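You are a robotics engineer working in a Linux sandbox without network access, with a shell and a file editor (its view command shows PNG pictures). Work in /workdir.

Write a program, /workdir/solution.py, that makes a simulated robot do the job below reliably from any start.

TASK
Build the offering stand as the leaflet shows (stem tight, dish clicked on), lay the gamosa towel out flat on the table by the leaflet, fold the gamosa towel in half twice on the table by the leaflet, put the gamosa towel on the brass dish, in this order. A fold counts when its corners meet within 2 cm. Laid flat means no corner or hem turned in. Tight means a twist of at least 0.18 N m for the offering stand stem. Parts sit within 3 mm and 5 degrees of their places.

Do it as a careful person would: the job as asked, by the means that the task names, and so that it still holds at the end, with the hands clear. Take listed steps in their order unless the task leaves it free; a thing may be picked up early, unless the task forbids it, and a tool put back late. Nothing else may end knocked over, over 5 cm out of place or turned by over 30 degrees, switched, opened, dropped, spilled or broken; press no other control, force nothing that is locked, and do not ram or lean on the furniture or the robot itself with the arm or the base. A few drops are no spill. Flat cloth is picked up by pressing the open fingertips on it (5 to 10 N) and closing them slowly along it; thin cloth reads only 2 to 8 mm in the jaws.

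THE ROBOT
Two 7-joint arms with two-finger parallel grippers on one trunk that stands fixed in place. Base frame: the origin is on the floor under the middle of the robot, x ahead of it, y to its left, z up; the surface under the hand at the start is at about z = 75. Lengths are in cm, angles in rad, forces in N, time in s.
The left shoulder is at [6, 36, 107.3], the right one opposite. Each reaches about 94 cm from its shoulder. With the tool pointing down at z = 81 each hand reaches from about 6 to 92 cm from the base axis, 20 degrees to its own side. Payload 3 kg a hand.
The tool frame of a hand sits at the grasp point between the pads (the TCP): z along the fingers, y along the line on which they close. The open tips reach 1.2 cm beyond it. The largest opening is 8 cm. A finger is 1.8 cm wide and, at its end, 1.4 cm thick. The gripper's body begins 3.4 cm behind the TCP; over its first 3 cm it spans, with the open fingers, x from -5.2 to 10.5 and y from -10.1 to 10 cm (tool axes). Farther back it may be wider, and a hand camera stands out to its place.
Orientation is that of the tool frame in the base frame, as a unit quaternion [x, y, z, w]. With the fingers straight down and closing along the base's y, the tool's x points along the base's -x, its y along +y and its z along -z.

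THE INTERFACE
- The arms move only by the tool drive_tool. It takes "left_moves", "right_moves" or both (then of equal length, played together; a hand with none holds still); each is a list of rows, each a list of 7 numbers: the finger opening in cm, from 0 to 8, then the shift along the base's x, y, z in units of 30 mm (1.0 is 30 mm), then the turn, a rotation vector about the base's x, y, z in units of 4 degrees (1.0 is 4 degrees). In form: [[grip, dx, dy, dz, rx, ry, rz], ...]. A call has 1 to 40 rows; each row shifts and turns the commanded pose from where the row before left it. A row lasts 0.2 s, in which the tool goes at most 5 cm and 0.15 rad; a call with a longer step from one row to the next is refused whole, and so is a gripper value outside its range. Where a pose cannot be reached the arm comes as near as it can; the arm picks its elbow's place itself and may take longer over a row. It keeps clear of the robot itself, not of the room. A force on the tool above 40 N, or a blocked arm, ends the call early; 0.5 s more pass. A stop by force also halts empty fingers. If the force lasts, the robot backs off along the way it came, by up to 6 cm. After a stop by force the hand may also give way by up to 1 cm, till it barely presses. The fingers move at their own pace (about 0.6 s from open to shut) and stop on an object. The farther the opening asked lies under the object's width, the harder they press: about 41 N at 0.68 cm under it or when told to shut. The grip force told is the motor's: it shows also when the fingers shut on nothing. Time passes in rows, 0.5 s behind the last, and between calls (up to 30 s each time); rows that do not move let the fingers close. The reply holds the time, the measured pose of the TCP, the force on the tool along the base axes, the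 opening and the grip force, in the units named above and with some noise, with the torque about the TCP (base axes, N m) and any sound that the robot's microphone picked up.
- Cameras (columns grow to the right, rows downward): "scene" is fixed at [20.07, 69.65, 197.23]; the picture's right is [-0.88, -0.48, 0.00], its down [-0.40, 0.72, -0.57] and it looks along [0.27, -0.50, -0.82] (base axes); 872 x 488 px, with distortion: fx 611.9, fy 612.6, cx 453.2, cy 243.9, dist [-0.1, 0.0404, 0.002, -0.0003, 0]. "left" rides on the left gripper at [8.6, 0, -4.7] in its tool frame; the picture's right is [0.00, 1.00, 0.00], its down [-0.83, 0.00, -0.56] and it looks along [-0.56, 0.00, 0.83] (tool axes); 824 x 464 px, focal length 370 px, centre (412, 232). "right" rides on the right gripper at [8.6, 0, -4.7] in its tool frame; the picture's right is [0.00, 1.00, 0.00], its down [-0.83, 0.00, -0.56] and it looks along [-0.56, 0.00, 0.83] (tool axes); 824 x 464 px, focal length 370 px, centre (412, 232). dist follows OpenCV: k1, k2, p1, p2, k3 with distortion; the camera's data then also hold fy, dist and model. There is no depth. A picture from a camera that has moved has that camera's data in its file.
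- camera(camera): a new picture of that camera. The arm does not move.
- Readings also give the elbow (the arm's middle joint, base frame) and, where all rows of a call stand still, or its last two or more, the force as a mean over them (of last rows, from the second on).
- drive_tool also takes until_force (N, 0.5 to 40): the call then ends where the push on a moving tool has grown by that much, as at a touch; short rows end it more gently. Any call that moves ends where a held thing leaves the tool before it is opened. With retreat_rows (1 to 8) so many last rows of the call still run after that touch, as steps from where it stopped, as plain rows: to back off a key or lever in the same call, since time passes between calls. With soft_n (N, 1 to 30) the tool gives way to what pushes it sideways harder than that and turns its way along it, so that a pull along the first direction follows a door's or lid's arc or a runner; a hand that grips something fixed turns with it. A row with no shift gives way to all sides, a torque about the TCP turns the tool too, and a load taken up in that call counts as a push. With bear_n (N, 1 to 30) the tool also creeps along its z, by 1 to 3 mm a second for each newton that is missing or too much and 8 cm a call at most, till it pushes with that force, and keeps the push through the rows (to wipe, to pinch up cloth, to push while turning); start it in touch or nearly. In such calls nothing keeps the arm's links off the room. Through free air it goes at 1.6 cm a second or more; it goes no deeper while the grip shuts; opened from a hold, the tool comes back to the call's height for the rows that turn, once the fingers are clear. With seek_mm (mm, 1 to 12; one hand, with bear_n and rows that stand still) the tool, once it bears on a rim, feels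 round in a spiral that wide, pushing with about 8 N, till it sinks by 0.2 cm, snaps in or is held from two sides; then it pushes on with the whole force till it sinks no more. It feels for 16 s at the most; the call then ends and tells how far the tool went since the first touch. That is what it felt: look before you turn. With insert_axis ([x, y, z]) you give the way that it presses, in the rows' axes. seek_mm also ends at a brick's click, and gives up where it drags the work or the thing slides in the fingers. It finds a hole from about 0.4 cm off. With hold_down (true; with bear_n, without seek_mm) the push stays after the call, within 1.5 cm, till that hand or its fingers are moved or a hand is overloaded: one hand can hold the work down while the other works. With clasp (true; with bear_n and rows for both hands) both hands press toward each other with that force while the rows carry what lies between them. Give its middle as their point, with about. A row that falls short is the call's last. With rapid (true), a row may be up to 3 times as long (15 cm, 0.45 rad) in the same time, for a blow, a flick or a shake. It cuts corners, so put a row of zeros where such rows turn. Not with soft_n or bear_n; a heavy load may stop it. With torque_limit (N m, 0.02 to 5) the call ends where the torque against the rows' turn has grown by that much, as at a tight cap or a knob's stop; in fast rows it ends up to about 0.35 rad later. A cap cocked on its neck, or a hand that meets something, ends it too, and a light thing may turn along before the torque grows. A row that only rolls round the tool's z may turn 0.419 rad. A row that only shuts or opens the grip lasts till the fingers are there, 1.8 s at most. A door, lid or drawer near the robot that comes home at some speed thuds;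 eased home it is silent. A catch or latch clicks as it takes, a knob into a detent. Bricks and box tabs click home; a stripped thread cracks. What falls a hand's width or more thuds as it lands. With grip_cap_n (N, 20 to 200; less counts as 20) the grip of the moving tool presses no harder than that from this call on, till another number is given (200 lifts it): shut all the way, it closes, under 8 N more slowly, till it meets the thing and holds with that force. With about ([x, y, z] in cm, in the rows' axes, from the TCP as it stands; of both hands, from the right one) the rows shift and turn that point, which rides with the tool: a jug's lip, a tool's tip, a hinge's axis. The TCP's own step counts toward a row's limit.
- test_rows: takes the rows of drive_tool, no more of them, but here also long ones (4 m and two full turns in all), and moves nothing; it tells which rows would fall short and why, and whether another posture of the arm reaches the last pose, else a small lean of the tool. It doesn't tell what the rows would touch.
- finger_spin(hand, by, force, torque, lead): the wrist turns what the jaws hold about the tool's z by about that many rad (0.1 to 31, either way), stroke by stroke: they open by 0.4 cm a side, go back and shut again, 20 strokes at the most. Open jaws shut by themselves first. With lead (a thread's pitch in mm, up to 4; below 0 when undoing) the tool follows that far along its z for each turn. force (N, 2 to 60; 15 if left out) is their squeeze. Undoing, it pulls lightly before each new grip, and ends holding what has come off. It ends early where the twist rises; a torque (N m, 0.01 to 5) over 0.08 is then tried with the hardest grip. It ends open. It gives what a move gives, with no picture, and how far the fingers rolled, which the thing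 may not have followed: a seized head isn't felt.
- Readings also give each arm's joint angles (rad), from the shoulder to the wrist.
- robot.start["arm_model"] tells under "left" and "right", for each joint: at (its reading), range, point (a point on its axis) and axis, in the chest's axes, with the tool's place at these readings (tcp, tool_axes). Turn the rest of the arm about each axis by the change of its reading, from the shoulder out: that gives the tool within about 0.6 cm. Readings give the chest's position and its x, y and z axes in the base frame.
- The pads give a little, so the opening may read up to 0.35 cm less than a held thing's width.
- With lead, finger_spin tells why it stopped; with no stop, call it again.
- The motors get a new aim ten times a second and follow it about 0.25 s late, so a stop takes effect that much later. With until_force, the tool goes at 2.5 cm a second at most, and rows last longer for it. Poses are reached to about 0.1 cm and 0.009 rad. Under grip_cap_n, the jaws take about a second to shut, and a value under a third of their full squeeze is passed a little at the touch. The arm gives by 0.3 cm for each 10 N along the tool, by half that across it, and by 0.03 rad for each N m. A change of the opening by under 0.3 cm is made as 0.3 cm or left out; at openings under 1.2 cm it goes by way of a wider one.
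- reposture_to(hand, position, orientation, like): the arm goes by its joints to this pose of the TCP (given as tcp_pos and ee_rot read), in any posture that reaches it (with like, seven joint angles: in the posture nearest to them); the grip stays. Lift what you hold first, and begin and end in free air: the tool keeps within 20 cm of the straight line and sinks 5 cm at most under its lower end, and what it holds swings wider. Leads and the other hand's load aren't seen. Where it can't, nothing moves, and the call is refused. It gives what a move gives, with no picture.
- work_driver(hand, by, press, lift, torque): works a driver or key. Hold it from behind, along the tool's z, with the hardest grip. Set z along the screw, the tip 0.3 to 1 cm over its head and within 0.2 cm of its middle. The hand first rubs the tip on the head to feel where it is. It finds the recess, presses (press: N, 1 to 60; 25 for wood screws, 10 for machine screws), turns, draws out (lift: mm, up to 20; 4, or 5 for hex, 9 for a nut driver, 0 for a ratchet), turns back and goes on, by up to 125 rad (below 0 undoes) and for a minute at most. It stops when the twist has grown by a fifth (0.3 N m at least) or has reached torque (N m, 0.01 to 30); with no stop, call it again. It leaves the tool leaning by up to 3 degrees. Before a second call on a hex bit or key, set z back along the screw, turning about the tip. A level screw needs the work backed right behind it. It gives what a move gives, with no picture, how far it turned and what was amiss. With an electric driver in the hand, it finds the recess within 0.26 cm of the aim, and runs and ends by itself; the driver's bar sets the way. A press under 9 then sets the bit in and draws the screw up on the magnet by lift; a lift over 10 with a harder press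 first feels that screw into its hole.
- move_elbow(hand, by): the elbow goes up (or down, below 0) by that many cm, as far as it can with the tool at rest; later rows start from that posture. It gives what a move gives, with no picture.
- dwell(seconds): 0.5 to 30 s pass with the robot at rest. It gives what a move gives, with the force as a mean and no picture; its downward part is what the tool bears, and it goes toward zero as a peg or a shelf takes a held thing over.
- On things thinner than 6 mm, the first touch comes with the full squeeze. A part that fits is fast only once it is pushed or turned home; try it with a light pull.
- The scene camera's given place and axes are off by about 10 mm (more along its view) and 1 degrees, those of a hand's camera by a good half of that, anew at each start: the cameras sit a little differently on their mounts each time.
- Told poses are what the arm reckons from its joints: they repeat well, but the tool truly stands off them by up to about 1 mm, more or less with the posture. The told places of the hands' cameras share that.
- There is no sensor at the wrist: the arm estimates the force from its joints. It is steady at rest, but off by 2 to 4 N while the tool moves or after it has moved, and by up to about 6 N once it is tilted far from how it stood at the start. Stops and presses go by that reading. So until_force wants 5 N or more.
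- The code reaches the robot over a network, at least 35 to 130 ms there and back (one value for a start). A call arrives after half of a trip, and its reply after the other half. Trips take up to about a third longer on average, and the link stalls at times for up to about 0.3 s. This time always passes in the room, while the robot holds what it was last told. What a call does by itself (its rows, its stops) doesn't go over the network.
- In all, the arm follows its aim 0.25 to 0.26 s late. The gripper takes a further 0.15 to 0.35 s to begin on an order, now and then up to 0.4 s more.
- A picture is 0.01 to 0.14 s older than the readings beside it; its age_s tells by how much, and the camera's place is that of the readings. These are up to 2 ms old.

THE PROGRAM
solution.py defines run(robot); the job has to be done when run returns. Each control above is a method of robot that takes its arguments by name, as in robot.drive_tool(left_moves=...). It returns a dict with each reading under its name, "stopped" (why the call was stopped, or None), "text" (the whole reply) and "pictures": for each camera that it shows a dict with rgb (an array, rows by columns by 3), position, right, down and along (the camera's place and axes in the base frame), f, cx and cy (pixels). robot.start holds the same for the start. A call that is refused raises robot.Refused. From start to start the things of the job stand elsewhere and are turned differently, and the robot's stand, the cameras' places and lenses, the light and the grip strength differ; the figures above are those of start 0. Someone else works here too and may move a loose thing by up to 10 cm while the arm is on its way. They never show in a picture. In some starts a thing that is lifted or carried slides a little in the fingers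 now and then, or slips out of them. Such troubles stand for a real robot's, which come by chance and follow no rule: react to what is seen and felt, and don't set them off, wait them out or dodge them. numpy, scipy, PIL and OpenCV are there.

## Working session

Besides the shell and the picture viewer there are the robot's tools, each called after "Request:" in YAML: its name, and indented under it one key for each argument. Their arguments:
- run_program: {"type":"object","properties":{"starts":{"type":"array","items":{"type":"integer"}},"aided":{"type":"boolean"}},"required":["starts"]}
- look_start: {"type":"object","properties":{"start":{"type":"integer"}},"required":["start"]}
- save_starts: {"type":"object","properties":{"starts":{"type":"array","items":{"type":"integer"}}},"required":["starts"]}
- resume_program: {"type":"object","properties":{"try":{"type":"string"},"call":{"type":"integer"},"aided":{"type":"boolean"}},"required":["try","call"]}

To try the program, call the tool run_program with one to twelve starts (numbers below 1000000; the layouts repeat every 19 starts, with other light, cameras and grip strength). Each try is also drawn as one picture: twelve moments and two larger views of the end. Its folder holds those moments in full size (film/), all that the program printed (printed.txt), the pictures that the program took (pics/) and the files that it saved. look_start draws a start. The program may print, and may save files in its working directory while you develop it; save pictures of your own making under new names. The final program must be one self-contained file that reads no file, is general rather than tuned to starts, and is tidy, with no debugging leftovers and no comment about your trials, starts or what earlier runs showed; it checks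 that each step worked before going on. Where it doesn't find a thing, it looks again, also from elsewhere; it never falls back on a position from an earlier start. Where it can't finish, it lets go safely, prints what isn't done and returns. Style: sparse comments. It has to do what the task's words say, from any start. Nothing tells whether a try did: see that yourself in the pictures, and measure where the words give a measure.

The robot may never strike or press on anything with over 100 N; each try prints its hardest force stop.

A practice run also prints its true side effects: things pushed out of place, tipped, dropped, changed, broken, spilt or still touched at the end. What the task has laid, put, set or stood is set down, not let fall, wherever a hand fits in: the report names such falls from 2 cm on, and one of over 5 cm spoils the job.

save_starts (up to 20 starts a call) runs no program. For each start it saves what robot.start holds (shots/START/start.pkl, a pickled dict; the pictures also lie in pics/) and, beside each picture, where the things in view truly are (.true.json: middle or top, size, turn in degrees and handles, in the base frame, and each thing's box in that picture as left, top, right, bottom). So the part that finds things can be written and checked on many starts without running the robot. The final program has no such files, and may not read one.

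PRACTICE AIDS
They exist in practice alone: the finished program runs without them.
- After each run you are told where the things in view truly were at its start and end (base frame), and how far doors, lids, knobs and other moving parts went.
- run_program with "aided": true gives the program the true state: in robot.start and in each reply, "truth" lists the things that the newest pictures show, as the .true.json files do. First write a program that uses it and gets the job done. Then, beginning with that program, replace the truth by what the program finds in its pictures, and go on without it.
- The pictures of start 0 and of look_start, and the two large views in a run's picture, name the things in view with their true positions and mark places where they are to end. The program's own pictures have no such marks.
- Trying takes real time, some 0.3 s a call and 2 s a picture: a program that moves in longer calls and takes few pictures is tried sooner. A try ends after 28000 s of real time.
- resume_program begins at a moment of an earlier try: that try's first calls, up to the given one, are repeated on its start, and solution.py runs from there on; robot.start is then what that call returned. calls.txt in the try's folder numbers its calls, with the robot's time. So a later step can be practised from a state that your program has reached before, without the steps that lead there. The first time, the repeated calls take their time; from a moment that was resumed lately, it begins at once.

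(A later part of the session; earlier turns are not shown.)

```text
truly, at the start (base frame, cm): offering stand foot middle [65.0, -30.5, 80.3], turned -90.0 degrees; petal ring middle [48.4, -17.5, 75.6], turned 8.0 degrees; silver collar middle [50.0, -28.0, 76.0], turned 5.0 degrees; offering stand stem middle [49.0, -37.3, 77.4], turned -170.0 degrees; brass dish middle [64.0, -4.0, 76.7], turned -90.0 degrees; gamosa towel middle [57.5, 26.8, 76.9], its own corners [[51.2, 30.7, 76.1], [51.1, 17.8, 78.3], [60.0, 12.1, 76.1], [63.4, 31.9, 75.1]], 28% lying open; table by the leaflet top [64.5, 0.0, 75.0], turned -90.0 degrees; brass dish top [64.0, -4.0, 76.5], turned -90.0 degrees
truly, at the end (base frame, cm): offering stand foot middle [65.2, -30.0, 80.3], turned -96.0 degrees; petal ring middle [65.2, -30.1, 82.0], turned 1.0 degrees; silver collar middle [65.2, -30.0, 83.6], turned 1.0 degrees; offering stand stem middle [65.2, -30.0, 87.9], turned -151.0 degrees; brass dish middle [65.2, -30.0, 91.8], turned -135.0 degrees; gamosa towel middle [67.0, -30.1, 92.2], its own corners [[64.3, -41.4, 91.8], [62.9, -40.2, 91.7], [63.5, -41.6, 91.9], [63.9, -41.7, 92.1]], 26% lying open; table by the leaflet top [64.5, 0.0, 75.0], turned -90.0 degrees; brass dish top [65.2, -30.0, 91.5], turned -135.0 degrees
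STATE 185 {'dish': [22.67, -29.98]} real 428 cpu 13 drive_ 134/357s camera 36/39s repost 2/7s test_r 13/5s robot 319 <17.5,11.9R0.8> <17.6,12.6R0.5 9.2,17.2L0.4> p0.30 <18.7,3.6R0.9> p0.27 TO <10.2,15.8L0.9 28.1,4.8R0.8> curl10.2,15.4:1.0 <10.2,15.7L0.9 11.4,24.0R0.3> curl10.1,15.6:1.0 p0.00 <9.7,16.0L1.0 11.2,24.0R0.3> curl9.9,16.0:1.0 p0.21 
 W263 09 lay 29.4,-4.8,75.1 29.9,36.0,75.3 3.4,37.3,75.2 2.8,-3.6,75.1 0.99 75.5  <2.9,-3.8L1.0 29.2,-5.1R0.9 29.9,36.0L0.9 3.2,37.1R0.9> p0.27/0.21 
 W287 10 fold_across 30.2,4.9,75.1 29.0,5.3,75.2 2.5,5.5,75.1 3.5,5.0,75.4 0.53 76.7  PAIRS 1.2 1.3 tc3.7,5.0@90:1.0 out2.6,5.0 top3.7,5.1 chk1.3 out29.5,4.9 top29.5,4.9 chk0.3 tc-3.9,5.3@60:1.0 
 W297 11 draw_out 19.1,-8.0,75.1 18.2,-7.1,75.2 -3.8,6.2,72.5 -3.7,5.3,73.7 0.52 76.7  PAIRS 1.3 1.5 c0.27 l0.69 A[ 1.5 -2.1] D[ 1.6 -3. ] out4.6,-0.9 top4.6,0.6 tc4.4,-0.9@91:1.0 chk1.6 
 W328 13 packet 5.3,-0.8,75.2 4.4,0.8,75.2 4.4,-0.7,75.2 4.4,-0.9,75.4 0.27 77.2  SPREAD 1.8/1.8 tc-4.7,5.1@60:1.0 
 W336 13 push_out -3.4,4.8,73.3 -3.3,6.6,73.3 -4.2,5.4,73.3 -4.3,5.2,73.4 0.27 77.1  SPREAD 1.8/1.8 c0.42 tc21.4,-41.8@105:1.0 out21.1,-41.9 top21.4,-41.8 chk0.3 
 W350 15 offer 21.8,-41.4,91.8 20.4,-40.2,91.7 21.0,-41.6,91.9 21.4,-41.7,92.1 0.26 94.0  SPREAD 1.8/1.8 
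END real 1125 cpu 17 drive_ 266/997s camera 57/64s repost 9/23s test_r 20/7s dwell 4/12s robot 677

start 156: the program ran to its end; ended at 694 s after 366 calls; force stops 0; side effects: none; picture: runs/124_start156/film.png
truly, at the start (base frame, cm): offering stand foot middle [60.0, -35.5, 80.3], turned -90.0 degrees; petal ring middle [46.0, -24.7, 75.6], turned 20.0 degrees; silver collar middle [44.3, -33.3, 76.0], turned 2.0 degrees; offering stand stem middle [42.0, -42.9, 77.4], turned -153.0 degrees; brass dish middle [59.0, -9.0, 76.7], turned -90.0 degrees; gamosa towel middle [52.5, 21.8, 76.9], its own corners [[46.3, 25.7, 76.1], [46.1, 12.8, 78.3], [55.0, 7.0, 76.1], [58.4, 26.8, 75.1]], 28% lying open; table by the leaflet top [59.5, -5.0, 75.0], turned -90.0 degrees; brass dish top [59.0, -9.0, 76.5], turned -90.0 degrees; offering stand leaflet middle [85.0, -5.0, 88.3], turned -90.0 degrees
truly, at the end (base frame, cm): offering stand foot middle [63.0, -35.2, 80.3], turned -138.0 degrees; brass dish middle [63.0, -35.2, 91.8], turned -141.0 degrees; gamosa towel middle [64.4, -36.2, 92.0], its own corners [[60.1, -46.5, 91.7], [59.7, -46.2, 91.9], [60.2, -47.2, 92.0], [61.5, -47.4, 92.2]], 27% lying open; table by the leaflet top [59.5, -5.0, 75.0], turned -90.0 degrees; brass dish top [63.0, -35.2, 91.5], turned -141.0 degrees
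STATE 187 {'dish': [25.52, -30.15]} real 444 cpu 10 drive_ 136/379s camera 36/39s repost 2/7s test_r 13/5s robot 317 <17.5,12.0R0.8> <17.6,12.8R0.5 8.9,17.6L0.4> p0.24 <> p0.22 TO <21.2,5.9L0.9> curl21.2,5.9:1.0 <21.1,5.9L0.9> curl16.9,13.2:1.0 p0.00 <22.0,5.4L0.9 16.7,11.5L0.7> curl16.8,12.3:1.0 p0.24 
 W261 08 lay 28.4,-3.9,75.1 30.3,37.7,75.1 3.9,38.9,75.3 2.1,-1.6,75.1 1.0 75.9  <4.1,39.0R1.0 2.4,-1.6L0.9 28.3,-3.8R0.9 30.3,37.9L0.8> 
 W272 09 smooth 28.5,-3.7,75.1 30.3,37.6,75.1 3.9,39.5,75.4 2.1,-2.1,75.1 1.0 75.5  <28.4,-3.6R0.9 2.4,-2.1L0.9 4.2,39.5R0.9 30.3,37.8L0.9> p0.28/0.22 
 W297 11 fold_across 29.9,4.8,75.2 29.0,5.2,75.1 2.5,5.3,75.1 3.2,4.8,75.2 0.52 76.5  PAIRS 0.9 1.0 tc3.5,5.0@90:1.0 out2.7,5.0 top3.5,5.0 chk1.0 out29.9,4.9 top29.9,4.9 chk0.7 tc-4.0,4.8@61:1.0 
 W307 11 draw_out 19.1,-8.2,75.2 18.5,-7.3,75.1 -3.7,5.6,72.4 -3.5,4.8,73.1 0.51 76.6  PAIRS 1.1 1.1 c0.28 l0.52 A[ 1.9 -2.1] D[ 2.4 -2.1] out4.4,0.8 top4.6,1.4 tc5.0,0.5@90:1.0 chk1.0 
 W338 13 packet 4.5,0.8,75.1 4.4,1.7,75.2 4.1,0.7,75.2 4.7,0.4,75.5 0.26 77.0  SPREAD 1.3/1.4 tc-4.8,6.5@61:1.0 
 W346 14 push_out -3.8,7.1,72.2 -3.5,8.0,72.6 -4.2,7.2,72.3 -3.9,6.7,72.8 0.27 77.0  SPREAD 1.4/1.4 c0.46 tc24.2,-42.2@104:1.0 out22.8,-42.6 top24.2,-42.2 chk1.4 
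 W360 15 offer 22.6,-41.5,91.7 22.2,-41.2,91.9 22.7,-42.2,92.0 24.0,-42.4,92.2 0.27 93.6  SPREAD 2.2/2.2 
END real 1222 cpu 15 drive_ 272/1092s camera 59/67s repost 10/25s test_r 21/7s dwell 4/13s robot 694

start 157: the program ran to its end; ended at 538 s after 460 calls; force stops 0; side effects: none; picture: runs/124_start157/film.png
truly, at the start (base frame, cm): offering stand foot middle [61.0, -39.9, 80.3], turned -91.0 degrees; petal ring middle [43.5, -27.0, 75.6], turned 20.0 degrees; silver collar middle [43.2, -37.3, 76.0], turned -3.0 degrees; offering stand stem middle [45.6, -47.0, 77.5], turned -105.0 degrees; brass dish middle [59.0, -14.0, 76.7], turned -90.0 degrees; gamosa towel middle [52.5, 16.8, 76.9], its own corners [[46.2, 20.7, 76.1], [46.1, 7.8, 78.3], [55.0, 2.1, 76.1], [58.4, 21.9, 75.1]], 28% lying open; table by the leaflet top [59.5, -10.0, 75.0], turned -90.0 degrees; brass dish top [59.0, -14.0, 76.5], turned -90.0 degrees; offering stand leaflet middle [85.0, -10.0, 88.3], turned -90.0 degrees
truly, at the end (base frame, cm): offering stand foot middle [61.3, -39.9, 80.3], turned -116.0 degrees; petal ring middle [61.2, -39.9, 82.0], turned -3.0 degrees; silver collar middle [61.2, -39.9, 83.6], turned -33.0 degrees; offering stand stem middle [61.3, -39.9, 87.9], turned -150.0 degrees; brass dish middle [45.4, -14.0, 76.7], turned -175.0 degrees; gamosa towel middle [52.5, 16.8, 76.9], its own corners [[46.2, 20.7, 76.1], [46.1, 7.8, 78.3], [55.0, 2.1, 76.2], [58.4, 21.9, 75.1]], 28% lying open; table by the leaflet top [59.5, -10.0, 75.0], turned -90.0 degrees; brass dish top [45.4, -14.0, 77.0], turned -175.0 degrees

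  !call 166 it slipped out of the fingers [('r', [7.0, 3.1, 83.2], 0.0)] []
Could not click the dish on: it slipped out of the fingers.
Could not click the dish on: the dish is no longer in the fingers.
Could not click the dish on: the dish was not found.
Could not click the dish on: the dish was not found.
Could not click the dish on: the dish was not found.
Not done: click the dish on, and what follows it.

END real 706 cpu 17 drive_ 227/528s camera 122/114s repost 9/18s test_r 102/26s robot 537

start 165: the program ran to its end; ended at 1292 s after 731 calls; force stops 2, the hardest at 40 N; side effects: xo towel on the floor; picture: runs/124_start165/film.png
truly, at the start (base frame, cm): offering stand foot middle [61.3, -19.3, 80.3], turned -89.0 degrees; petal ring middle [42.3, -7.1, 75.6], turned 2.0 degrees; silver collar middle [42.7, -18.5, 76.0], turned -10.0 degrees; offering stand stem middle [44.0, -27.7, 77.4], turned -175.0 degrees; brass dish middle [59.0, 6.0, 76.7], turned -90.0 degrees; gamosa towel middle [52.5, 36.8, 76.9], its own corners [[46.2, 40.7, 76.1], [46.1, 27.8, 78.3], [54.9, 22.1, 76.1], [58.3, 41.9, 75.1]], 28% lying open; table by the leaflet top [59.5, 10.0, 75.0], turned -90.0 degrees; brass dish top [59.0, 6.0, 76.5], turned -90.0 degrees
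truly, at the end (base frame, cm): offering stand foot middle [62.7, -18.4, 80.3], turned -98.0 degrees; petal ring middle [62.6, -18.4, 82.0], turned -6.0 degrees; silver collar middle [62.7, -18.3, 83.6], turned -23.0 degrees; offering stand stem middle [62.7, -18.4, 87.9], turned -130.0 degrees; brass dish middle [62.7, -18.4, 91.8], turned -119.0 degrees; gamosa towel middle [32.9, 31.8, 0.8], its own corners [[34.0, 53.8, 0.4], [50.3, 29.2, 1.1], [33.8, 11.5, 0.5], [17.7, 35.1, 0.1]], 60% lying open; table by the leaflet top [59.5, 10.0, 75.0], turned -90.0 degrees; brass dish top [62.7, -18.4, 91.5], turned -119.0 degrees
0 29.9,37.4L1.0 3.4,-3.5L1.0 3.2,37.4R1.0> p0.27/0.27 
 W527 22 fold_across 30.0,4.9,75.9 29.5,5.2,75.6 2.7,5.4,75.1 3.6,4.7,75.1 0.52 76.6  PAIRS 0.7 1.1 tc3.7,4.8@90:1.0 out2.9,4.9 top3.7,4.9 chk1.1 out29.8,4.9 top29.8,5.0 chk1.2 tc-3.7,4.8@60:1.0 
 W537 23 draw_out 19.0,-8.6,75.9 18.7,-8.0,75.6 -3.7,5.7,73.0 -3.7,4.8,74.2 0.51 76.6  PAIRS 0.7 1.5 c0.27 
  !call 549 a pose was out of reach [('l', [6.7, 18.8, 76.4], 2.21)] ["left hand out of reach, approached as far as the arm can: row 1 (row 1: the arm would meet the robot's body; short by 0.2 cm and 0.0 rad)"]
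l0.60 A[ 1.3 -2.4] D[ 2.  -2.4] 
  !call 554 a pose was out of reach [('l', [8.9, 17.5, 91.1], 0.6), ('r', [1.8, 4.3, 90.2], 0.27)] ['right hand out of reach, approached as far as the arm can: row 10 (row 10: the arm would meet the other arm; short by 1.0 cm and 0.052 rad)']
Starting over with the towel: a pose was out of reach.

  !call 555 a pose was out of reach [('l', [10.2, 17.5, 90.0], 0.6), ('r', [2.9, 4.4, 89.4], 0.27)] ['right hand out of reach, approached as far as the arm can: row 1 (row 1: the arm would meet the other arm; short by 0.4 cm and 0.035 rad)']
<12.7,-4.3R1.0> <12.6,-3.6R0.9 18.4,2.7L0.3> curl12.4,-3.6:1.0 p0.27 <> curl15.0,15.7:1.0 <> curl15.6,15.1:1.0 p0.41 
  !call 614 the arm met something [('l', [12.9, 32.0, 76.2], 4.41), ('r', [12.8, 4.0, 76.2], 4.41)] []
Could not lay the towel flat: the arm met something.
<> Could not lay the towel flat: the towel was not found within reach.
<> Could not lay the towel flat: the towel was not found within reach.
<> Could not lay the towel flat: the towel was not found within reach.
<> Could not lay the towel flat: the towel was not found within reach.
<> Could not lay the towel flat: the towel was not found within reach.
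<> Could not lay the towel flat: the towel was not found within reach.
<> Could not lay the towel flat: the towel was not found within reach.
<> Could not lay the towel flat: the towel was not found within reach.
<> Could not lay the towel flat: the towel was not found within reach.
<> Could not lay the towel flat: the towel was not found within reach.
<> Could not lay the towel flat: the towel was not found within reach.
<> Could not lay the towel flat: the towel was not found within reach.
<> Could not lay the towel flat: the towel was not found within reach.
Not done: lay the towel flat, and what follows it.

END real 2021 cpu 39 drive_ 521/1729s camera 107/102s repost 56/100s test_r 37/12s dwell 10/32s robot 1291

start 159: the program ran to its end; ended at 1945 s after 918 calls; force stops 1, the hardest at 40 N; side effects: xo towel on the floor; picture: runs/124_start159/film.png
truly, at the start (base frame, cm): offering stand foot middle [54.1, -35.2, 80.3], turned -89.0 degrees; petal ring middle [42.5, -23.0, 75.6], turned 6.0 degrees; silver collar middle [40.3, -33.6, 76.0], turned 2.0 degrees; offering stand stem middle [36.5, -42.3, 77.4], turned -161.0 degrees; brass dish middle [54.0, -9.0, 76.7], turned -90.0 degrees; gamosa towel middle [47.5, 21.8, 76.9], its own corners [[41.2, 25.7, 76.1], [41.1, 12.8, 78.3], [50.0, 7.1, 76.1], [53.4, 26.9, 75.1]], 28% lying open; table by the leaflet top [54.5, -5.0, 75.0], turned -90.0 degrees; brass dish top [54.0, -9.0, 76.5], turned -90.0 degrees; offering stand leaflet middle [80.0, -5.0, 88.3], turned -90.0 degrees
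truly, at the end (base frame, cm): offering stand foot middle [54.7, -34.2, 80.3], turned -95.0 degrees; brass dish middle [54.7, -34.2, 91.8], turned -123.0 degrees; gamosa towel middle [38.2, 11.7, 1.2], its own corners [[37.5, -6.2, 1.0], [30.3, 15.9, 1.0], [46.5, 28.0, 0.9], [46.7, -0.1, 0.1]], 39% lying open; table by the leaflet top [54.5, -5.0, 75.0], turned -90.0 degrees; brass dish top [54.7, -34.2, 91.5], turned -123.0 degrees
.1 3.4,1.7,75.5 4.4,1.8,75.5 0.27 77.8  SPREAD 5.3/5.3 tc-4.7,7.2@61:1.0 
 W591 33 push_out -4.0,8.2,72.8 0.2,6.1,75.1 -4.1,7.3,73.8 -3.3,7.1,74.2 0.27 77.8  SPREAD 4.7/5.2 c0.38 
  !call 599 a pose was out of reach [('r', [1.5, 11.1, 84.8], 0.38)] ["right hand out of reach, approached as far as the arm can: row 7 (row 7: the arm would meet the robot's body; short by 1.5 cm and 0.052 rad)"]
Starting over with the towel: a pose was out of reach.

  !call 601 a pose was out of reach [('r', [1.5, 11.1, 84.8], 0.38)] ["right hand out of reach, approached as far as the arm can: row 1 (row 1: the arm would meet the robot's body; short by 1.8 cm and 0.122 rad)"]
<> p0.28 
 W620 35 drop_off 19.1,11.9,75.1 20.7,39.5,76.3 15.4,27.9,76.0 5.2,11.6,76.6 0.42 80.3  <4.7,11.2L0.9> <5.0,11.8L0.8 5.2,20.0R0.3> curl4.9,11.3:1.0 p0.22 
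 W637 35 drop_off 21.6,28.3,75.2 10.9,12.9,75.3 15.4,7.8,75.6 15.5,28.6,77.5 0.41 78.9  <15.4,7.7R1.0 21.1,28.3R0.7 16.2,29.7L0.6> <15.1,8.1R0.8> curl14.3,7.8:1.0 p0.28 <> p0.44 TO <> p0.38 TO <24.1,2.5L0.9 17.3,9.2R0.7> <17.1,10.8L0.8 5.4,11.6R0.7> curl16.7,11.2:0.9 <17.1,10.9L0.7 17.6,19.6R0.4> curl17.5,11.6:1.0 p0.22 
 W726 41 lay 25.8,-4.7,76.0 27.8,34.5,75.1 3.9,39.5,75.8 -0.1,-1.1,75.8 0.99 76.0  <25.8,-5.2R1.0 3.8,39.6R1.0 -0.3,-1.4L0.9> <4.1,39.4R0.9 2.3,30.8L0.3> curl4.4,39.3:1.0 p0.28 <> p0.58 TO <24.3,4.0L0.7> curl24.7,4.0:1.0 p0.29 TO <24.5,3.7L0.9> curl24.2,3.7:1.0 <> p0.38 TO <> curl17.8,10.3:0.9 <> curl18.0,10.5:0.9 p0.28 
  !call 825 the arm met something [('l', [13.0, 32.0, 76.2], 4.38), ('r', [13.0, 3.9, 76.2], 4.34)] []
Could not lay the towel flat: the arm met something.
<> Could not lay the towel flat: the towel was not found within reach.
<> Could not lay the towel flat: the towel was not found within reach.
<> Could not lay the towel flat: the towel was not found within reach.
<> Could not lay the towel flat: the towel was not found within reach.
<> Could not lay the towel flat: the towel was not found within reach.
<> Could not lay the towel flat: the towel was not found within reach.
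<> Could not lay the towel flat: the towel was not found within reach.
<> Could not lay the towel flat: the towel was not found within reach.
<> Could not lay the towel flat: the towel was not found within reach.
<> Could not lay the towel flat: the towel was not found within reach.
Not done: lay the towel flat, and what follows it.

END real 3286 cpu 44 drive_ 682/2913s camera 126/128s repost 55/120s test_r 34/15s dwell 21/64s robot 1945

start 160: the program ran to its end; ended at 1243 s after 603 calls; force stops 3, the hardest at 40 N; side effects: none; picture: runs/124_start160/film.png
truly, at the start (base frame, cm): offering stand foot middle [53.9, -29.9, 80.3], turned -87.0 degrees; petal ring middle [39.5, -19.8, 75.6], turned 3.0 degrees; silver collar middle [40.3, -27.1, 76.0], turned -9.0 degrees; offering stand stem middle [39.0, -37.1, 77.4], turned -150.0 degrees; brass dish middle [54.0, -4.0, 76.7], turned -90.0 degrees; gamosa towel middle [47.5, 26.8, 76.9], its own corners [[41.2, 30.7, 76.1], [41.1, 17.8, 78.3], [50.0, 12.1, 76.1], [53.4, 31.9, 75.1]], 28% lying open; table by the leaflet top [54.5, 0.0, 75.0], turned -90.0 degrees; brass dish top [54.0, -4.0, 76.5], turned -90.0 degrees; offering stand leaflet middle [80.0, 0.0, 88.3], turned -90.0 degrees; jar lid middle [95.0, 0.0, 86.1], turned 102.0 degrees
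truly, at the end (base frame, cm): offering stand foot middle [64.7, -14.1, 84.0], turned -23.0 degrees; petal ring middle [64.2, -12.6, 84.7], turned 32.0 degrees; silver collar middle [63.6, -11.3, 85.4], turned 27.0 degrees; offering stand stem middle [62.3, -7.7, 87.2], turned -45.0 degrees; brass dish middle [61.1, -4.4, 88.9], turned -118.0 degrees; gamosa towel middle [47.3, 26.3, 76.2], its own corners [[45.6, 5.2, 75.1], [43.8, 29.0, 75.8], [47.9, 37.8, 77.6], [39.9, 20.8, 77.4]], 28% lying open; table by the leaflet top [54.5, 0.0, 75.0], turned -90.0 degrees; brass dish top [61.2, -4.6, 88.8], turned -118.0 degrees
1.0 
 W294 10 draw_out 18.9,-8.8,75.1 18.6,-7.7,75.1 -3.5,5.9,72.8 -3.8,4.9,74.1 0.52 76.6  PAIRS 1.1 1.7 c0.27 
  !call 303 a pose was out of reach [('l', [6.3, 18.8, 77.2], 4.5)] ['left hand out of reach, approached as far as the arm can: row 5 (row 5: the arm would meet the other arm; short by 0.3 cm and 0.0 rad)']
Starting over with the towel: a pose was out of reach.
<> p0.34 
 W327 13 drop_off 15.7,41.4,75.3 13.6,42.4,76.8 21.3,21.6,75.1 12.7,20.4,75.5 0.2 80.4  <12.9,20.2L0.9> <13.1,20.3L0.9 7.0,26.6R0.3> curl12.4,20.6:1.0 p0.07 <11.1,20.8L0.9 6.1,27.3R0.3> curl10.6,21.1:1.0 p0.00 <8.6,21.6L0.9 4.7,29.0R0.3> curl7.9,22.1:1.0 p0.00 <5.9,23.3L0.9 3.5,31.2R0.3> curl5.7,23.5:1.0 p0.00 Could not lay the towel flat: the corner was not caught.
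<3.6,25.1L0.9> <3.8,25.1L0.9 2.8,33.2R0.3> curl3.4,25.6:1.0 p0.00 <2.8,26.3L0.9 2.5,34.3R0.3> curl2.1,27.2:1.0 p0.00 <1.3,28.4L0.9 2.3,36.4R0.3> curl1.1,28.8:1.0 p0.07 <0.2,30.6L0.9 2.4,38.4R0.3> curl0.1,31.1:1.0 p0.00 Could not lay the towel flat: the corner was not caught.
<20.0,37.8R0.6> <19.7,38.1R0.6> p0.24 <> p0.34 
  !call 433 the arm met something [('r', [13.6, -3.1, 92.5], 0.34)] []
Could not lay the towel flat: the arm met something.

  !call 434 the arm met something [('l', [15.0, 39.0, 85.5], 0.24), ('r', [13.9, -2.7, 84.2], 0.34)] []
<> p0.16 
 W458 21 drop_off 21.0,8.9,76.2 17.6,28.6,75.1 23.7,33.1,76.2 11.8,23.2,75.2 0.27 80.8  <> p0.23 
 W474 22 drop_off 18.5,35.7,77.4 14.3,11.3,77.7 6.3,5.7,76.3 18.2,38.2,76.4 0.3 80.6  <> p0.48 
 W490 24 drop_off 9.9,10.7,75.7 20.4,42.7,77.4 23.4,32.3,75.1 6.4,27.5,77.5 0.29 80.4  <> p0.21 
 W506 25 drop_off 17.1,28.3,78.7 12.8,16.2,75.5 9.0,6.7,75.7 20.0,31.8,77.5 0.3 81.2  <> p0.26 
 W521 26 drop_off 10.0,7.1,75.7 17.9,33.4,75.1 16.3,33.5,75.3 12.5,23.8,76.5 0.29 80.6  <9.9,6.8L0.9> <10.1,7.3L0.8 5.3,13.0R0.4 7.7,14.0L0.3 6.6,16.5R0.3> p0.24 
 W538 27 drop_off 14.9,27.9,76.2 12.6,25.7,75.1 23.7,11.4,75.7 17.3,33.4,76.8 0.27 80.9  <> p0.66 
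 W553 28 drop_off 26.0,28.8,75.1 8.6,28.6,75.1 18.2,22.8,76.0 16.1,36.6,76.0 0.16 81.6  <> p0.49 
 W569 30 drop_off 23.4,40.7,76.1 16.5,34.0,75.1 8.5,41.5,75.1 12.1,37.6,79.7 0.16 82.8  <> p0.68 
 W583 31 drop_off 9.1,33.9,78.8 18.3,27.8,75.3 15.9,13.4,76.2 9.0,31.1,77.8 0.2 82.1  <> p0.26 
 W597 32 drop_off 13.1,5.2,75.1 11.3,29.0,75.8 14.9,38.3,77.9 7.4,20.8,77.4 0.28 80.0  Not done: lay the towel flat, and what follows it.

END real 2227 cpu 29 drive_ 462/2007s camera 86/91s repost 16/45s test_r 24/9s dwell 15/45s robot 1242

start 161: the program ran to its end; ended at 1222 s after 608 calls; force stops 0; side effects: none; picture: runs/124_start161/film.png
truly, at the start (base frame, cm): offering stand foot middle [50.0, -35.5, 80.3], turned -90.0 degrees; petal ring middle [35.0, -22.3, 75.6], turned 8.0 degrees; silver collar middle [35.6, -31.8, 76.0], turned -3.0 degrees; offering stand stem middle [31.3, -43.0, 77.4], turned -171.0 degrees; brass dish middle [49.0, -9.0, 76.7], turned -90.0 degrees; gamosa towel middle [42.5, 21.8, 76.9], its own corners [[36.2, 25.7, 76.1], [36.1, 12.8, 78.3], [45.0, 7.1, 76.1], [48.4, 26.8, 75.1]], 28% lying open; table by the leaflet top [49.5, -5.0, 75.0], turned -90.0 degrees; brass dish top [49.0, -9.0, 76.5], turned -90.0 degrees; offering stand leaflet middle [75.0, -5.0, 88.3], turned -90.0 degrees; jar lid middle [90.0, -5.0, 86.1], turned 102.0 degrees
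truly, at the end (base frame, cm): brass dish middle [50.3, -35.8, 91.8], turned -106.0 degrees; gamosa towel middle [47.0, 12.6, 75.2], its own corners [[59.9, -8.5, 75.1], [60.7, 32.5, 75.1], [34.1, 33.6, 75.6], [34.1, -6.3, 76.6]], 98% lying open; table by the leaflet top [49.5, -5.0, 75.0], turned -90.0 degrees; brass dish top [50.3, -35.8, 91.5], turned -106.0 degrees
ther arm; short by 0.3 cm and 0.0 rad)']
Starting over with the towel: a pose was out of reach.
<> p0.29 
 W331 10 drop_off 19.9,29.0,75.4 17.2,27.6,75.1 7.9,34.2,75.1 13.9,31.9,75.9 0.15 82.1  <> p0.44 
 W345 12 drop_off 13.9,32.9,75.8 19.2,29.9,75.4 14.2,30.2,76.0 18.7,35.9,75.1 0.18 80.7  SPREAD 7.3/7.3 <> p0.36 
 W359 14 drop_off 11.2,40.4,75.5 18.0,35.0,75.1 17.6,37.0,75.1 15.0,44.8,72.1 0.2 82.5  <> p0.47 
 W373 15 drop_off 10.2,37.3,75.1 23.8,34.6,75.2 16.8,36.7,75.1 8.0,37.8,75.1 0.22 82.2  <> p0.30 
 W387 16 drop_off 19.1,21.5,75.1 16.3,34.6,79.8 18.4,31.1,75.8 10.8,20.5,75.1 0.25 82.3  <> p0.42 
 W402 17 drop_off 14.3,23.6,75.1 24.5,40.4,75.2 12.7,33.0,75.8 14.1,29.0,76.8 0.21 81.6  <> p0.21 
 W418 19 drop_off 19.3,22.3,75.1 7.8,23.4,75.4 25.4,38.9,75.1 18.6,42.4,75.1 0.27 80.6  <8.0,23.3L0.9 7.0,29.8R0.7> <8.1,23.3L0.5 7.5,31.0R0.4> p0.36 
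  !call 433 a pose was out of reach [('r', [17.7, 10.4, 103.0], 7.96)] ['right hand out of reach, approached as far as the arm can: row 13 (row 13: the arm would meet the other arm; short by 0.7 cm and 0.017 rad)']
Could not lay the towel flat: a pose was out of reach.

 W444 20 drop_off 28.0,31.3,75.1 18.5,28.2,75.2 20.0,40.5,75.1 6.5,19.4,76.1 0.34 81.2  <28.0,31.0R0.9 6.2,18.9L0.8 22.7,38.4L0.7> <27.8,31.1R0.9 21.9,38.5L0.7> curl27.8,31.7:0.9 p0.25 
  !call 463 a pose was out of reach [('r', [17.9, 16.2, 101.7], 7.96)] ['right hand out of reach, approached as far as the arm can: row 15 (row 15: the arm would meet the other arm; short by 2.5 cm and 0.035 rad)']
Could not lay the towel flat: a pose was out of reach.

 W471 22 drop_off 11.7,31.4,75.2 17.6,14.9,76.4 16.6,6.4,75.7 16.7,31.9,75.1 0.22 81.2  <> p0.21 
 W491 23 drop_off 11.9,5.5,75.7 20.2,35.4,75.1 19.2,30.2,75.5 20.4,16.2,75.1 0.29 78.9  <> p0.00 p0.25 
 W514 25 drop_off 8.0,8.7,75.1 8.6,29.0,77.3 19.9,37.4,76.7 12.4,17.7,75.1 0.27 81.1  <> p0.32 
 W528 26 drop_off 10.7,7.2,75.1 8.8,27.7,75.1 20.7,32.7,79.0 14.6,17.0,75.1 0.26 81.3  <10.5,6.9L0.6> <10.9,7.4L0.5> p0.30 
 W543 27 drop_off 14.8,28.2,77.3 14.8,14.4,76.1 22.1,11.7,75.1 21.6,37.9,76.6 0.29 80.0  <21.9,11.7R0.9> <21.8,12.0R0.9 13.8,14.7R0.5 23.3,20.9L0.3> curl23.1,13.8:1.0 p0.27 <> curl13.6,11.9:0.9 <> curl13.8,12.2:1.0 p0.00 <> curl14.8,12.0:1.0 p0.23 
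 W602 30 lay 32.4,-3.5,75.1 33.2,37.5,75.1 6.6,38.6,75.6 6.6,-1.3,76.6 0.98 76.6  Not done: lay the towel flat, and what follows it.

END real 2079 cpu 28 drive_ 448/1849s camera 83/84s repost 14/44s test_r 45/17s dwell 18/48s robot 1222

start 167: the program ran to its end; ended at 1032 s after 575 calls; force stops 1, the hardest at 40 N; side effects: none; picture: runs/124_start167/film.png
truly, at the start (base frame, cm): offering stand foot middle [50.0, -35.5, 80.3], turned -90.0 degrees; petal ring middle [35.3, -23.1, 75.6], turned 12.0 degrees; silver collar middle [33.9, -32.6, 76.0], turned -20.0 degrees; offering stand stem middle [34.8, -41.8, 77.4], turned -164.0 degrees; brass dish middle [49.0, -9.0, 76.7], turned -90.0 degrees; gamosa towel middle [42.5, 21.8, 76.9], its own corners [[36.2, 25.7, 76.1], [36.1, 12.8, 78.3], [45.0, 7.1, 76.1], [48.4, 26.8, 75.1]], 28% lying open; table by the leaflet top [49.5, -5.0, 75.0], turned -90.0 degrees; brass dish top [49.0, -9.0, 76.5], turned -90.0 degrees; offering stand leaflet middle [75.0, -5.0, 88.3], turned -90.0 degrees; jar lid middle [90.0, -5.0, 86.1], turned 102.0 degrees
truly, at the end (base frame, cm): offering stand foot middle [58.2, -26.5, 84.0], turned -136.0 degrees; petal ring middle [58.1, -25.0, 84.7], turned -2.0 degrees; silver collar middle [58.0, -23.6, 85.4], turned -19.0 degrees; offering stand stem middle [57.7, -19.7, 87.2], turned -157.0 degrees; brass dish middle [57.5, -16.2, 88.8], turned -136.0 degrees; gamosa towel middle [53.9, -52.1, 47.3], its own corners [[47.7, -48.1, 45.6], [48.1, -49.5, 45.6], [53.1, -49.5, 45.6], [59.1, -52.4, 45.6]], 23% lying open; table by the leaflet top [49.5, -5.0, 75.0], turned -90.0 degrees; brass dish top [57.5, -16.4, 88.7], turned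 -136.0 degrees
 ['right hand out of reach, approached as far as the arm can: row 1 (row 1: the arm would meet the other arm; short by 1.5 cm and 0.0 rad)']

  !call 321 a pose was out of reach [('r', [10.1, 13.2, 81.1], 6.0)] ['right hand out of reach, approached as far as the arm can: row 1 (row 1: the arm would meet the other arm; short by 3.9 cm and 0.0 rad)']
<33.9,-3.2R1.0 32.9,38.4L1.0 6.2,38.4R1.0 7.3,-3.4L0.9 7.7,5.2R0.7> <6.6,38.1R0.8 6.1,29.5L0.3> curl7.0,38.2:1.0 p0.24 <6.6,-1.9L1.0 6.3,6.3R0.3> curl6.6,-1.7:1.0 p0.21 
 W362 12 lay 34.2,-3.4,75.1 32.4,38.0,75.3 5.7,37.2,75.4 7.5,-3.8,75.1 0.99 75.7  <32.5,38.3L1.0 5.7,37.2R1.0 7.5,-3.9L1.0 34.3,-3.3R1.0> p0.24/0.27 
 W389 14 fold_across 34.1,4.9,75.2 33.3,5.5,75.1 6.7,5.4,75.1 7.4,4.8,75.1 0.51 76.6  PAIRS 0.9 1.0 tc7.5,5.0@90:1.0 out6.8,5.0 top7.5,5.0 chk1.0 out33.4,5.0 top33.4,5.0 chk1.0 tc-4.1,5.0@33:1.0 
 W401 14 draw_out 10.7,-17.3,75.2 10.7,-16.4,75.1 -3.5,5.9,73.2 -3.8,4.9,73.5 0.51 76.7  PAIRS 0.9 1.1 c0.27 l0.66 A[ 1.7 -2.3] D[ 2.3 -2.3] out4.0,0.8 top4.2,1.2 tc4.4,-0.2@93:1.0 chk1.4 
 W431 17 packet 4.6,0.8,75.1 4.4,1.3,75.3 3.8,0.1,75.2 4.3,-0.3,75.4 0.27 76.7  SPREAD 1.6/1.6 tc-5.2,5.2@62:1.0 
 W441 17 push_out -3.2,5.8,72.4 -3.4,6.6,72.8 -4.2,5.7,72.2 -4.2,5.2,72.7 0.27 76.8  SPREAD 1.6/1.6 c0.42 Starting over with the towel: the top layer does not lie flat.
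<> Could not lay the towel flat: the towel was not found within reach.
<> Could not lay the towel flat: the towel was not found within reach.
<> Could not lay the towel flat: the towel was not found within reach.
<> Could not lay the towel flat: the towel was not found within reach.
<> Could not lay the towel flat: the towel was not found within reach.
<> Could not lay the towel flat: the towel was not found within reach.
<> Could not lay the towel flat: the towel was not found within reach.
<> Could not lay the towel flat: the towel was not found within reach.
<> Could not lay the towel flat: the towel was not found within reach.
<> Could not lay the towel flat: the towel was not found within reach.
<> Could not lay the towel flat: the towel was not found within reach.
<> Could not lay the towel flat: the towel was not found within reach.
<> Could not lay the towel flat: the towel was not found within reach.
<> Could not lay the towel flat: the towel was not found within reach.
Not done: lay the towel flat, and what follows it.

END real 1539 cpu 30 drive_ 370/1281s camera 97/94s repost 57/95s test_r 45/16s dwell 5/15s move_e 1/1s robot 1032

start 163: the program ran to its end; ended at 1514 s after 748 calls; force stops 0; side effects: none; picture: runs/124_start163/film.png
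truly, at the start (base frame, cm): offering stand foot middle [48.1, -34.0, 80.3], turned -132.0 degrees; petal ring middle [44.9, -13.0, 75.6], turned -67.0 degrees; silver collar middle [35.5, -19.0, 76.0], turned -58.0 degrees; offering stand stem middle [29.0, -25.5, 77.4], turned 154.0 degrees; brass dish middle [63.6, -12.7, 76.7], turned -135.0 degrees; gamosa towel middle [80.8, 13.6, 76.9], its own corners [[79.1, 20.8, 76.1], [70.0, 11.8, 78.3], [72.1, 1.5, 76.1], [88.5, 13.1, 75.1]], 28% lying open; table by the leaflet top [66.8, -10.3, 75.0], turned -135.0 degrees; brass dish top [63.6, -12.7, 76.5], turned -135.0 degrees; offering stand leaflet middle [84.8, -28.3, 88.3], turned -135.0 degrees
truly, at the end (base frame, cm): offering stand foot middle [48.6, -34.0, 80.3], turned -138.0 degrees; petal ring middle [48.6, -33.9, 82.0], turned -73.0 degrees; silver collar middle [48.6, -33.9, 83.6], turned -64.0 degrees; brass dish middle [48.6, -34.0, 91.7], turned -180.0 degrees; gamosa towel middle [70.5, 5.5, 75.1], its own corners [[47.6, -1.7, 76.0], [72.5, 29.3, 75.7], [93.6, 13.4, 75.2], [67.3, -16.1, 75.1]], 99% lying open; table by the leaflet top [66.8, -10.3, 75.0], turned -135.0 degrees; brass dish top [48.6, -34.0, 91.5], turned -180.0 degrees
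5.2:1.0 p0.24 
 W381 17 lay 3.6,-5.9,75.1 2.6,34.3,76.1 28.7,36.0,75.1 27.8,-3.8,75.1 0.99 76.1  <2.5,35.0R0.9 3.8,-6.0L0.9 28.8,36.0L0.8> <2.5,34.2R1.0> curl2.5,34.5:1.0 p0.22 <> p0.15 TO <11.4,9.6L0.9> curl11.3,9.8:1.0 <11.6,9.6L0.9 11.5,18.1R0.3> curl11.5,9.7:1.0 p0.24 
 W444 21 lay 2.5,-6.4,75.3 1.3,33.7,76.0 27.7,34.9,75.1 27.1,-4.8,75.1 0.98 76.0  <1.2,34.1R0.9 2.7,-6.6L0.9 27.4,35.1L0.9> <1.3,33.8R1.0 2.3,24.8L0.3> curl1.2,33.8:1.0 p0.22 <2.3,-5.6L0.9 1.3,3.0R0.3> curl2.5,-5.6:1.0 p0.31 
 W482 23 lay 3.6,-6.9,75.2 1.7,33.0,76.0 27.9,35.0,75.1 28.3,-4.8,75.1 0.99 76.0  <27.9,35.2L1.0 3.9,-7.0L1.0 1.6,33.3R1.0> <1.7,32.8R1.0 1.5,24.9L0.3> curl1.9,33.3:1.0 p0.22 <3.6,-6.4L0.9 3.6,2.2R0.3> curl3.9,-6.6:1.0 p0.31 
 W520 25 lay 3.8,-7.6,75.2 -0.9,32.3,75.6 25.4,35.9,75.1 27.7,-3.8,75.1 0.99 76.0  <4.2,-7.7L0.9 25.5,36.1L0.9> <4.2,-7.7L0.9 3.7,1.6R0.3> curl4.8,-7.5:1.0 p0.24 
 W535 26 drop_off 20.3,28.4,75.6 9.8,16.5,76.3 19.0,13.1,75.1 19.0,35.9,76.9 0.37 79.3  <19.1,13.1R0.9 10.2,16.2R0.7> <18.8,13.2R0.9 10.1,16.5R0.6 23.0,21.8L0.3> curl18.8,13.4:1.0 p0.22 <20.9,6.6L0.7> p0.51 TO <> curl13.8,15.5:1.0 
  !call 564 a pose was out of reach [('r', [14.8, 8.9, 102.5], 8.01)] ['right hand out of reach, approached as far as the arm can: row 3 (row 3: the arm would meet the other arm; short by 1.4 cm and 0.105 rad)']
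<> p0.29 TO <> p0.37 TO <> curl12.8,16.8:1.0 
  !call 604 a pose was out of reach [('r', [14.1, 8.3, 103.2], 7.96)] ['right hand out of reach, approached as far as the arm can: row 2 (row 2: the arm would meet the other arm; short by 0.9 cm and 0.07 rad)']
<> p0.29 TO <> p0.48 TO <> curl13.7,14.7:1.0 
  !call 643 a pose was out of reach [('r', [15.0, 9.3, 101.8], 8.01)] ['right hand out of reach, approached as far as the arm can: row 3 (row 3: the arm would meet the other arm; short by 1.1 cm and 0.087 rad)']
Could not lay the towel flat: no second corner showed.

 W652 36 drop_off 23.1,5.4,75.3 17.8,36.0,75.1 14.2,26.6,75.2 15.6,16.7,76.8 0.28 80.4  <> p0.22 
 W673 37 drop_off 19.0,32.8,75.5 18.5,15.4,76.5 7.3,11.0,75.9 16.4,38.0,75.6 0.29 80.7  <18.8,15.3R0.9> <18.1,15.5R0.8 19.7,24.3L0.3> curl17.5,16.0:0.9 p0.26 <> p0.26 TO <13.4,11.8L0.8> curl13.3,11.8:1.0 <13.6,11.4L0.7 12.7,20.5R0.3> curl13.4,11.8:1.0 p0.26 
 W742 40 lay 3.0,-7.7,76.0 -1.1,31.8,75.7 25.0,35.4,75.2 27.1,-4.1,75.1 0.99 76.0  Not done: lay the towel flat, and what follows it.

END real 2717 cpu 36 drive_ 584/2471s camera 95/100s repost 17/40s test_r 33/9s dwell 19/58s robot 1514
```

```bash
cd /workdir/runs; for n in 152 153 165; do echo "=== $n"; head -c 2600 124_start$n/printed.txt | sed 's/hand out of reach, approached as far as the arm can//'; echo; done
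```

```text
=== 152

  !call 32 it slipped out of the fingers [('r', [11.7, -21.9, 88.0], 0.0)] []
Could not put the petal ring on the rod: it slipped out of the fingers.
Could not put the silver collar on the rod: the silver collar was not between the fingers.
STATE 246 {'dish': [25.12, -29.86]} real 412 cpu 19 drive_ 165/318s camera 50/49s repost 4/9s test_r 27/9s robot 367 <18.0,11.8R0.7> <17.6,12.5R0.5 9.0,17.5L0.4> p0.24 <> p0.29 TO <18.8,5.4L0.8> curl17.8,12.1:1.0 <> curl17.7,12.1:1.0 p0.00 <> curl18.3,11.8:1.0 
  !call 294 it slipped out of the fingers [('r', [21.0, 14.6, 78.7], 0.0)] []
p0.00 <> curl19.8,11.7:1.0 p0.19 
 W329 08 lay 28.6,-4.5,75.1 30.3,37.1,75.3 4.2,38.3,75.5 1.9,-2.6,75.1 1.0 75.9  <30.6,37.4L0.9 4.2,38.7R0.9 2.2,-2.8L0.9 28.8,-4.6R0.9> 
  !call 340 a pose was out of reach [('r', [6.0, 10.9, 81.5], 4.39)] ['right : row 1 (row 1: the arm would meet the other arm; short by 0.8 cm and 0.0 rad)']
Starting over with the towel: a pose was out of reach.
<30.6,37.4L0.9 4.2,38.7R0.9 2.2,-2.8L0.9 28.5,-4.5R0.8> 
  !call 370 a pose was out of reach [('r', [6.1, 12.1, 81.1], 4.39)] ['right : row 2 (row 2: the arm would meet the other arm; short by 1.7 cm and 0.0 rad)']
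Starting over with the towel: a pose was out of reach.
<4.2,38.5R0.9 28.8,-4.6R0.9 30.7,37.2L0.9 2.2,-2.6L0.9> 
  !call 399 a pose was out of reach [('r', [6.1, 12.8, 80.9], 4.39)] ['right : row 2 (row 2: the arm would meet the other arm; short by 1.1 cm and 0.0 rad)']
Starting over with the towel: a pose was out of reach.

  !call 414 a pose was out of reach [('r', [6.1, 9.7, 89.5], 6.0)] ['right : row 2 (row 2: the arm would meet the other arm; short by 3.3 cm and 0.0 rad)']
<4.3,38.6R1.0 28.9,-4.6R0.9 30.4,37.3L0.9> <4.2,38.0R0.8 3.0,30.0L0.3> curl4.5,38.2:1.0 p0.24 <16.0,3.1R0.9> p0.24 TO <> curl12.7,14.9:1.0 <> curl12.8,14.8:1.0 p0.22 
 W490 15 lay 29.3,-4.1,75.1 28.2,35.5,75.1 3.4,37.6,75.6 4.2,-1.8,77.3 0.97 77.3  <3.6,37.9R0.9 29.7,-4.4R0.8 3.9,-3.2L0.8> <3.7,37.7R0.9 2.8,29.4L0.3> curl4.1,37.7:1.0 p0.26 <4.0,6.7R0.3> curl2.7,-2.0:1.0 p0.19 
 W532 17 lay 29.9,-3.3,75.1 28.4,36.5,75.1 3.5,38.1,75.8 3.6,-2.7,75.3 1.0 75.8  <3.8,-2.9L0.9 3.7,38.5R0.9 30.3,-3.5R0.8> <3.6,38.2R0.8 3.0,29.9L0.3> curl3.8,37.8:1.0 p0.29 <3.5,-1.8L0.9 3.1,6.4R0.3> curl3.4,-1.7:1.0 p0.22 
 W570 19 lay 29.7,-4.3,75.1 29.9,37.3,75.1 3.4,37.1,75.5 3.2,-3.5,75.1 1.0 75.8  <30.2,37.5L1.0 29.9,-4.6R1.0 3.3,-3.5L0.9 3.6,
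=== 153
STATE 188 {'dish': [23.32, -28.97]} real 390 cpu 12 drive_ 137/324s camera 36/39s repost 2/6s test_r 13/9s robot 300 <18.0,11.8R0.8> <17.9,12.3R0.5 9.3,17.4L0.4> p0.25 <21.1,4.4R0.9> p0.25 TO <29.6,5.5R1.0 10.2,15.8L0.9> curl10.1,15.9:1.0 <10.3,15.4L0.9 12.4,23.7R0.3> curl10.2,15.8:1.0 
  !call 224 it slipped out of the fingers [('r', [13.4, 16.8, 77.5], 0.06)] []
p0.06 <10.2,15.9L0.9 13.5,23.3R0.3> curl10.1,15.9:1.0 p0.19 
 W267 08 lay 26.8,-4.6,75.1 30.5,36.9,75.1 4.6,39.4,75.4 0.5,-0.9,75.1 0.99 75.9  <26.6,-4.9R1.0 4.3,39.6R0.9 30.7,36.8L0.9> <4.6,39.1R0.9 4.2,30.2L0.3> curl4.9,39.3:1.0 p0.25 <0.6,-0.5L0.9> curl0.6,-0.4:1.0 
  !call 287 it slipped out of the fingers [('r', [3.5, 1.5, 78.3], 0.0)] []
p0.00 <-0.1,-0.1L0.9 0.6,7.4R0.3> curl-0.2,0.3:1.0 p0.22 
 W313 11 lay 26.3,-3.9,75.1 26.9,37.6,75.3 3.6,38.0,75.5 3.2,-3.1,75.1 0.94 75.7  <3.1,-3.1L0.9 3.6,38.2R0.9> <3.9,38.1R0.9 2.9,30.0L0.3> curl4.3,38.2:1.0 p0.31 <3.0,-2.1L0.9 2.6,6.1R0.3> curl3.0,-2.2:1.0 p0.19 
 W348 13 lay 26.6,-3.8,75.1 26.8,37.7,75.4 3.5,37.7,75.3 3.4,-2.9,75.1 0.92 75.7  <3.5,37.7R1.0 3.3,-3.0L0.9> <3.9,37.4R0.9> curl4.3,37.7:1.0 p0.31 <> p0.00 TO <> p0.25 TO <11.8,13.8L0.9> curl11.8,13.9:1.0 <11.8,13.6L0.9 12.4,22.1R0.3> curl11.7,13.9:1.0 p0.00 <10.7,14.5L0.9 12.0,22.6R0.3> curl10.8,14.5:1.0 p0.22 
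 W434 20 lay 29.7,-4.1,75.1 29.0,37.4,75.1 3.3,37.6,75.5 3.1,-2.6,75.3 0.99 76.2  <29.6,-4.5R1.0 3.3,37.6R0.9 3.0,-3.0L0.9 29.5,37.1L0.8> 
 W445 20 smooth 29.7,-4.0,75.1 29.0,37.3,75.1 3.3,38.2,75.6 3.2,-3.1,75.2 1.0 76.2  <3.5,38.3R1.0 3.2,-3.3L0.9 29.5,-4.3R0.9 29.6,37.1L0.8> p0.22/0.22 
 W471 21 fold_across 30.1,4.7,75.1 29.1,5.4,75.3 2.5,5.8,75.1 3.6,5.0,75.5 0.53 76.8  PAIRS 1.2 1.4 tc3.6,5.0@89:1.0 out2.6,5.0 top3.6,5.0 chk1.1 out29.7,4.7 top29.7,4.7 chk0.9 tc-3.8,5.2@60:1.0 
 W481 22 draw_out 19.0,-8.0,75.1 18.5,-6.9,75.3 -2.9,6.4,71.9 -3.4,5.3,73.4 0.51 76.8  PAIRS 1.2 1.9 c0.25 l0.47 A[ 0.9 -0.1] D[ 0.6 -2.1] out6.9,-1.2 top6.9,0.3 tc6.7,-1.7@93:1.0 chk2.0 
 W512 24 packet 6.2,-1.4,75.3 6.0,0.1,75.2 7.6,0.3,77.4 8.0,-0.7,78.7 0.26 78.7  SPREAD 2.2/4.1 Starting over with the towel: the corners of the second fold are 2.0 cm apart.
<> p0.34 
 W532 25 drop_off 23.1,45.2,75.6 16.1,29.4,77.3 15.0,29.4,80.5 16.3,28.8,81.4 0.2 81.4  PAIRS 1.7 3.4 <> p0.28 
 W548 26 drop_off 10.8,35.1,79.4 14.8,22.1,75.1 12.9,11.4,75.6 19.2,33.9,77.2 0.24 81.7  <12.9,11.3L1.0 11.0,36.3L0.9> <13.2,11.2L1.0 8.5,18.4R0.3> curl12.6,11.3:1.0 p0.25 
 W565 27 drop_off 13.7,10.4,75.1 21.6,41.4,75.1 10.3,28.9,77.6 14.5,26.5,75.1 0.3 80.1  <> p0.22 
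 W581 28 drop_off 17.0,34.5,76.5 10.6,17.3,75.1 16.6,5.4,76
=== 165

  !call 52 it slipped out of the fingers [('r', [5.2, -28.5, 86.7], 0.0)] []
Could not put the silver collar on the rod: it slipped out of the fingers.
Could not put the stem on the rod: the stem was not between the fingers.
STATE 246 {'dish': [25.27, -28.35]} real 446 cpu 18 drive_ 167/347s camera 49/50s repost 4/11s test_r 26/11s robot 374 <17.5,12.1R1.0> <17.5,12.6R0.5 8.9,17.3L0.4> p0.25 <> p0.78 TO <11.6,15.0L0.9> curl11.6,15.1:1.0 <11.8,15.0L0.9 14.8,23.3R0.3> curl11.5,15.1:1.0 
  !call 285 it slipped out of the fingers [('r', [14.9, 16.7, 78.2], 0.1)] []
p0.10 
  !call 321 the arm met something [('l', [13.1, 32.0, 76.5], 4.44), ('r', [12.9, 4.1, 76.2], 4.42)] []
Could not lay the towel flat: the arm met something.
<22.7,13.6R1.0> <22.3,13.9R0.7 25.2,22.1L0.4> curl22.6,14.5:0.9 p0.41 <11.4,13.3L0.9> curl11.4,13.4:1.0 <11.5,13.4L0.9 13.4,21.7R0.3> curl11.4,13.5:1.0 p0.21 
 W384 13 lay 1.6,37.1,75.1 3.3,-3.4,75.1 30.0,-3.2,75.2 23.9,37.9,75.2 0.91 76.4  <23.9,37.9L1.0 30.0,-3.4R1.0 3.3,-3.5L1.0 1.3,37.2R0.9> <1.9,37.1R0.8 2.9,28.0L0.3> curl2.2,36.8:1.0 p0.27 <3.2,-2.9L0.9 3.5,6.3R0.3> curl3.0,-2.2:1.0 p0.00 <2.3,-2.0L1.0 3.6,6.9R0.3> curl2.0,-1.5:1.0 p0.21 
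 W428 16 lay 3.1,37.4,75.4 3.0,-3.2,75.1 29.6,-4.2,75.3 26.8,37.4,75.2 0.95 76.5  <29.6,-4.4R1.0 26.9,37.5L1.0 3.0,37.5R1.0 3.0,-3.4L1.0> <29.1,-4.3R0.8 29.1,5.5L0.3> curl29.2,-3.8:1.0 p0.24 <12.0,4.3L0.9 8.2,12.2R0.8> p0.34 TO <23.8,3.7L0.8 13.0,15.8L0.7> curl13.3,15.3:1.0 <12.9,15.7L0.9> curl13.1,15.4:1.0 p0.21 
 W500 21 lay 30.0,-4.2,75.2 29.7,37.0,75.1 3.1,37.2,75.1 3.4,-3.4,75.1 0.98 76.0  <30.1,-4.3R1.0 29.9,37.4L1.0 3.4,-3.5L1.0 3.2,37.4R1.0> p0.27/0.27 
 W527 22 fold_across 30.0,4.9,75.9 29.5,5.2,75.6 2.7,5.4,75.1 3.6,4.7,75.1 0.52 76.6  PAIRS 0.7 1.1 tc3.7,4.8@90:1.0 out2.9,4.9 top3.7,4.9 chk1.1 out29.8,4.9 top29.8,5.0 chk1.2 tc-3.7,4.8@60:1.0 
 W537 23 draw_out 19.0,-8.6,75.9 18.7,-8.0,75.6 -3.7,5.7,73.0 -3.7,4.8,74.2 0.51 76.6  PAIRS 0.7 1.5 c0.27 
  !call 549 a pose was out of reach [('l', [6.7, 18.8, 76.4], 2.21)] ["left : row 1 (row 1: the arm would meet the robot's body; short by 0.2 cm and 0.0 rad)"]
l0.60 A[ 1.3 -2.4] D[ 2.  -2.4] 
  !call 554 a pose was out of reach [('l', [8.9, 17.5, 91.1], 0.6), ('r', [1.8, 4.3, 90.2], 0.27)] ['right : row 10 (row 10: the arm would meet the other arm; short by 1.0 cm and 0.052 rad)']
Starting over with the towel: a pose was out of reach.

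  !call 555 a pose was out of reach [('l', [10.2, 17.5, 90.0], 0.6), ('r', [2.9, 4.4, 89.4], 0.27)] ['righ
```

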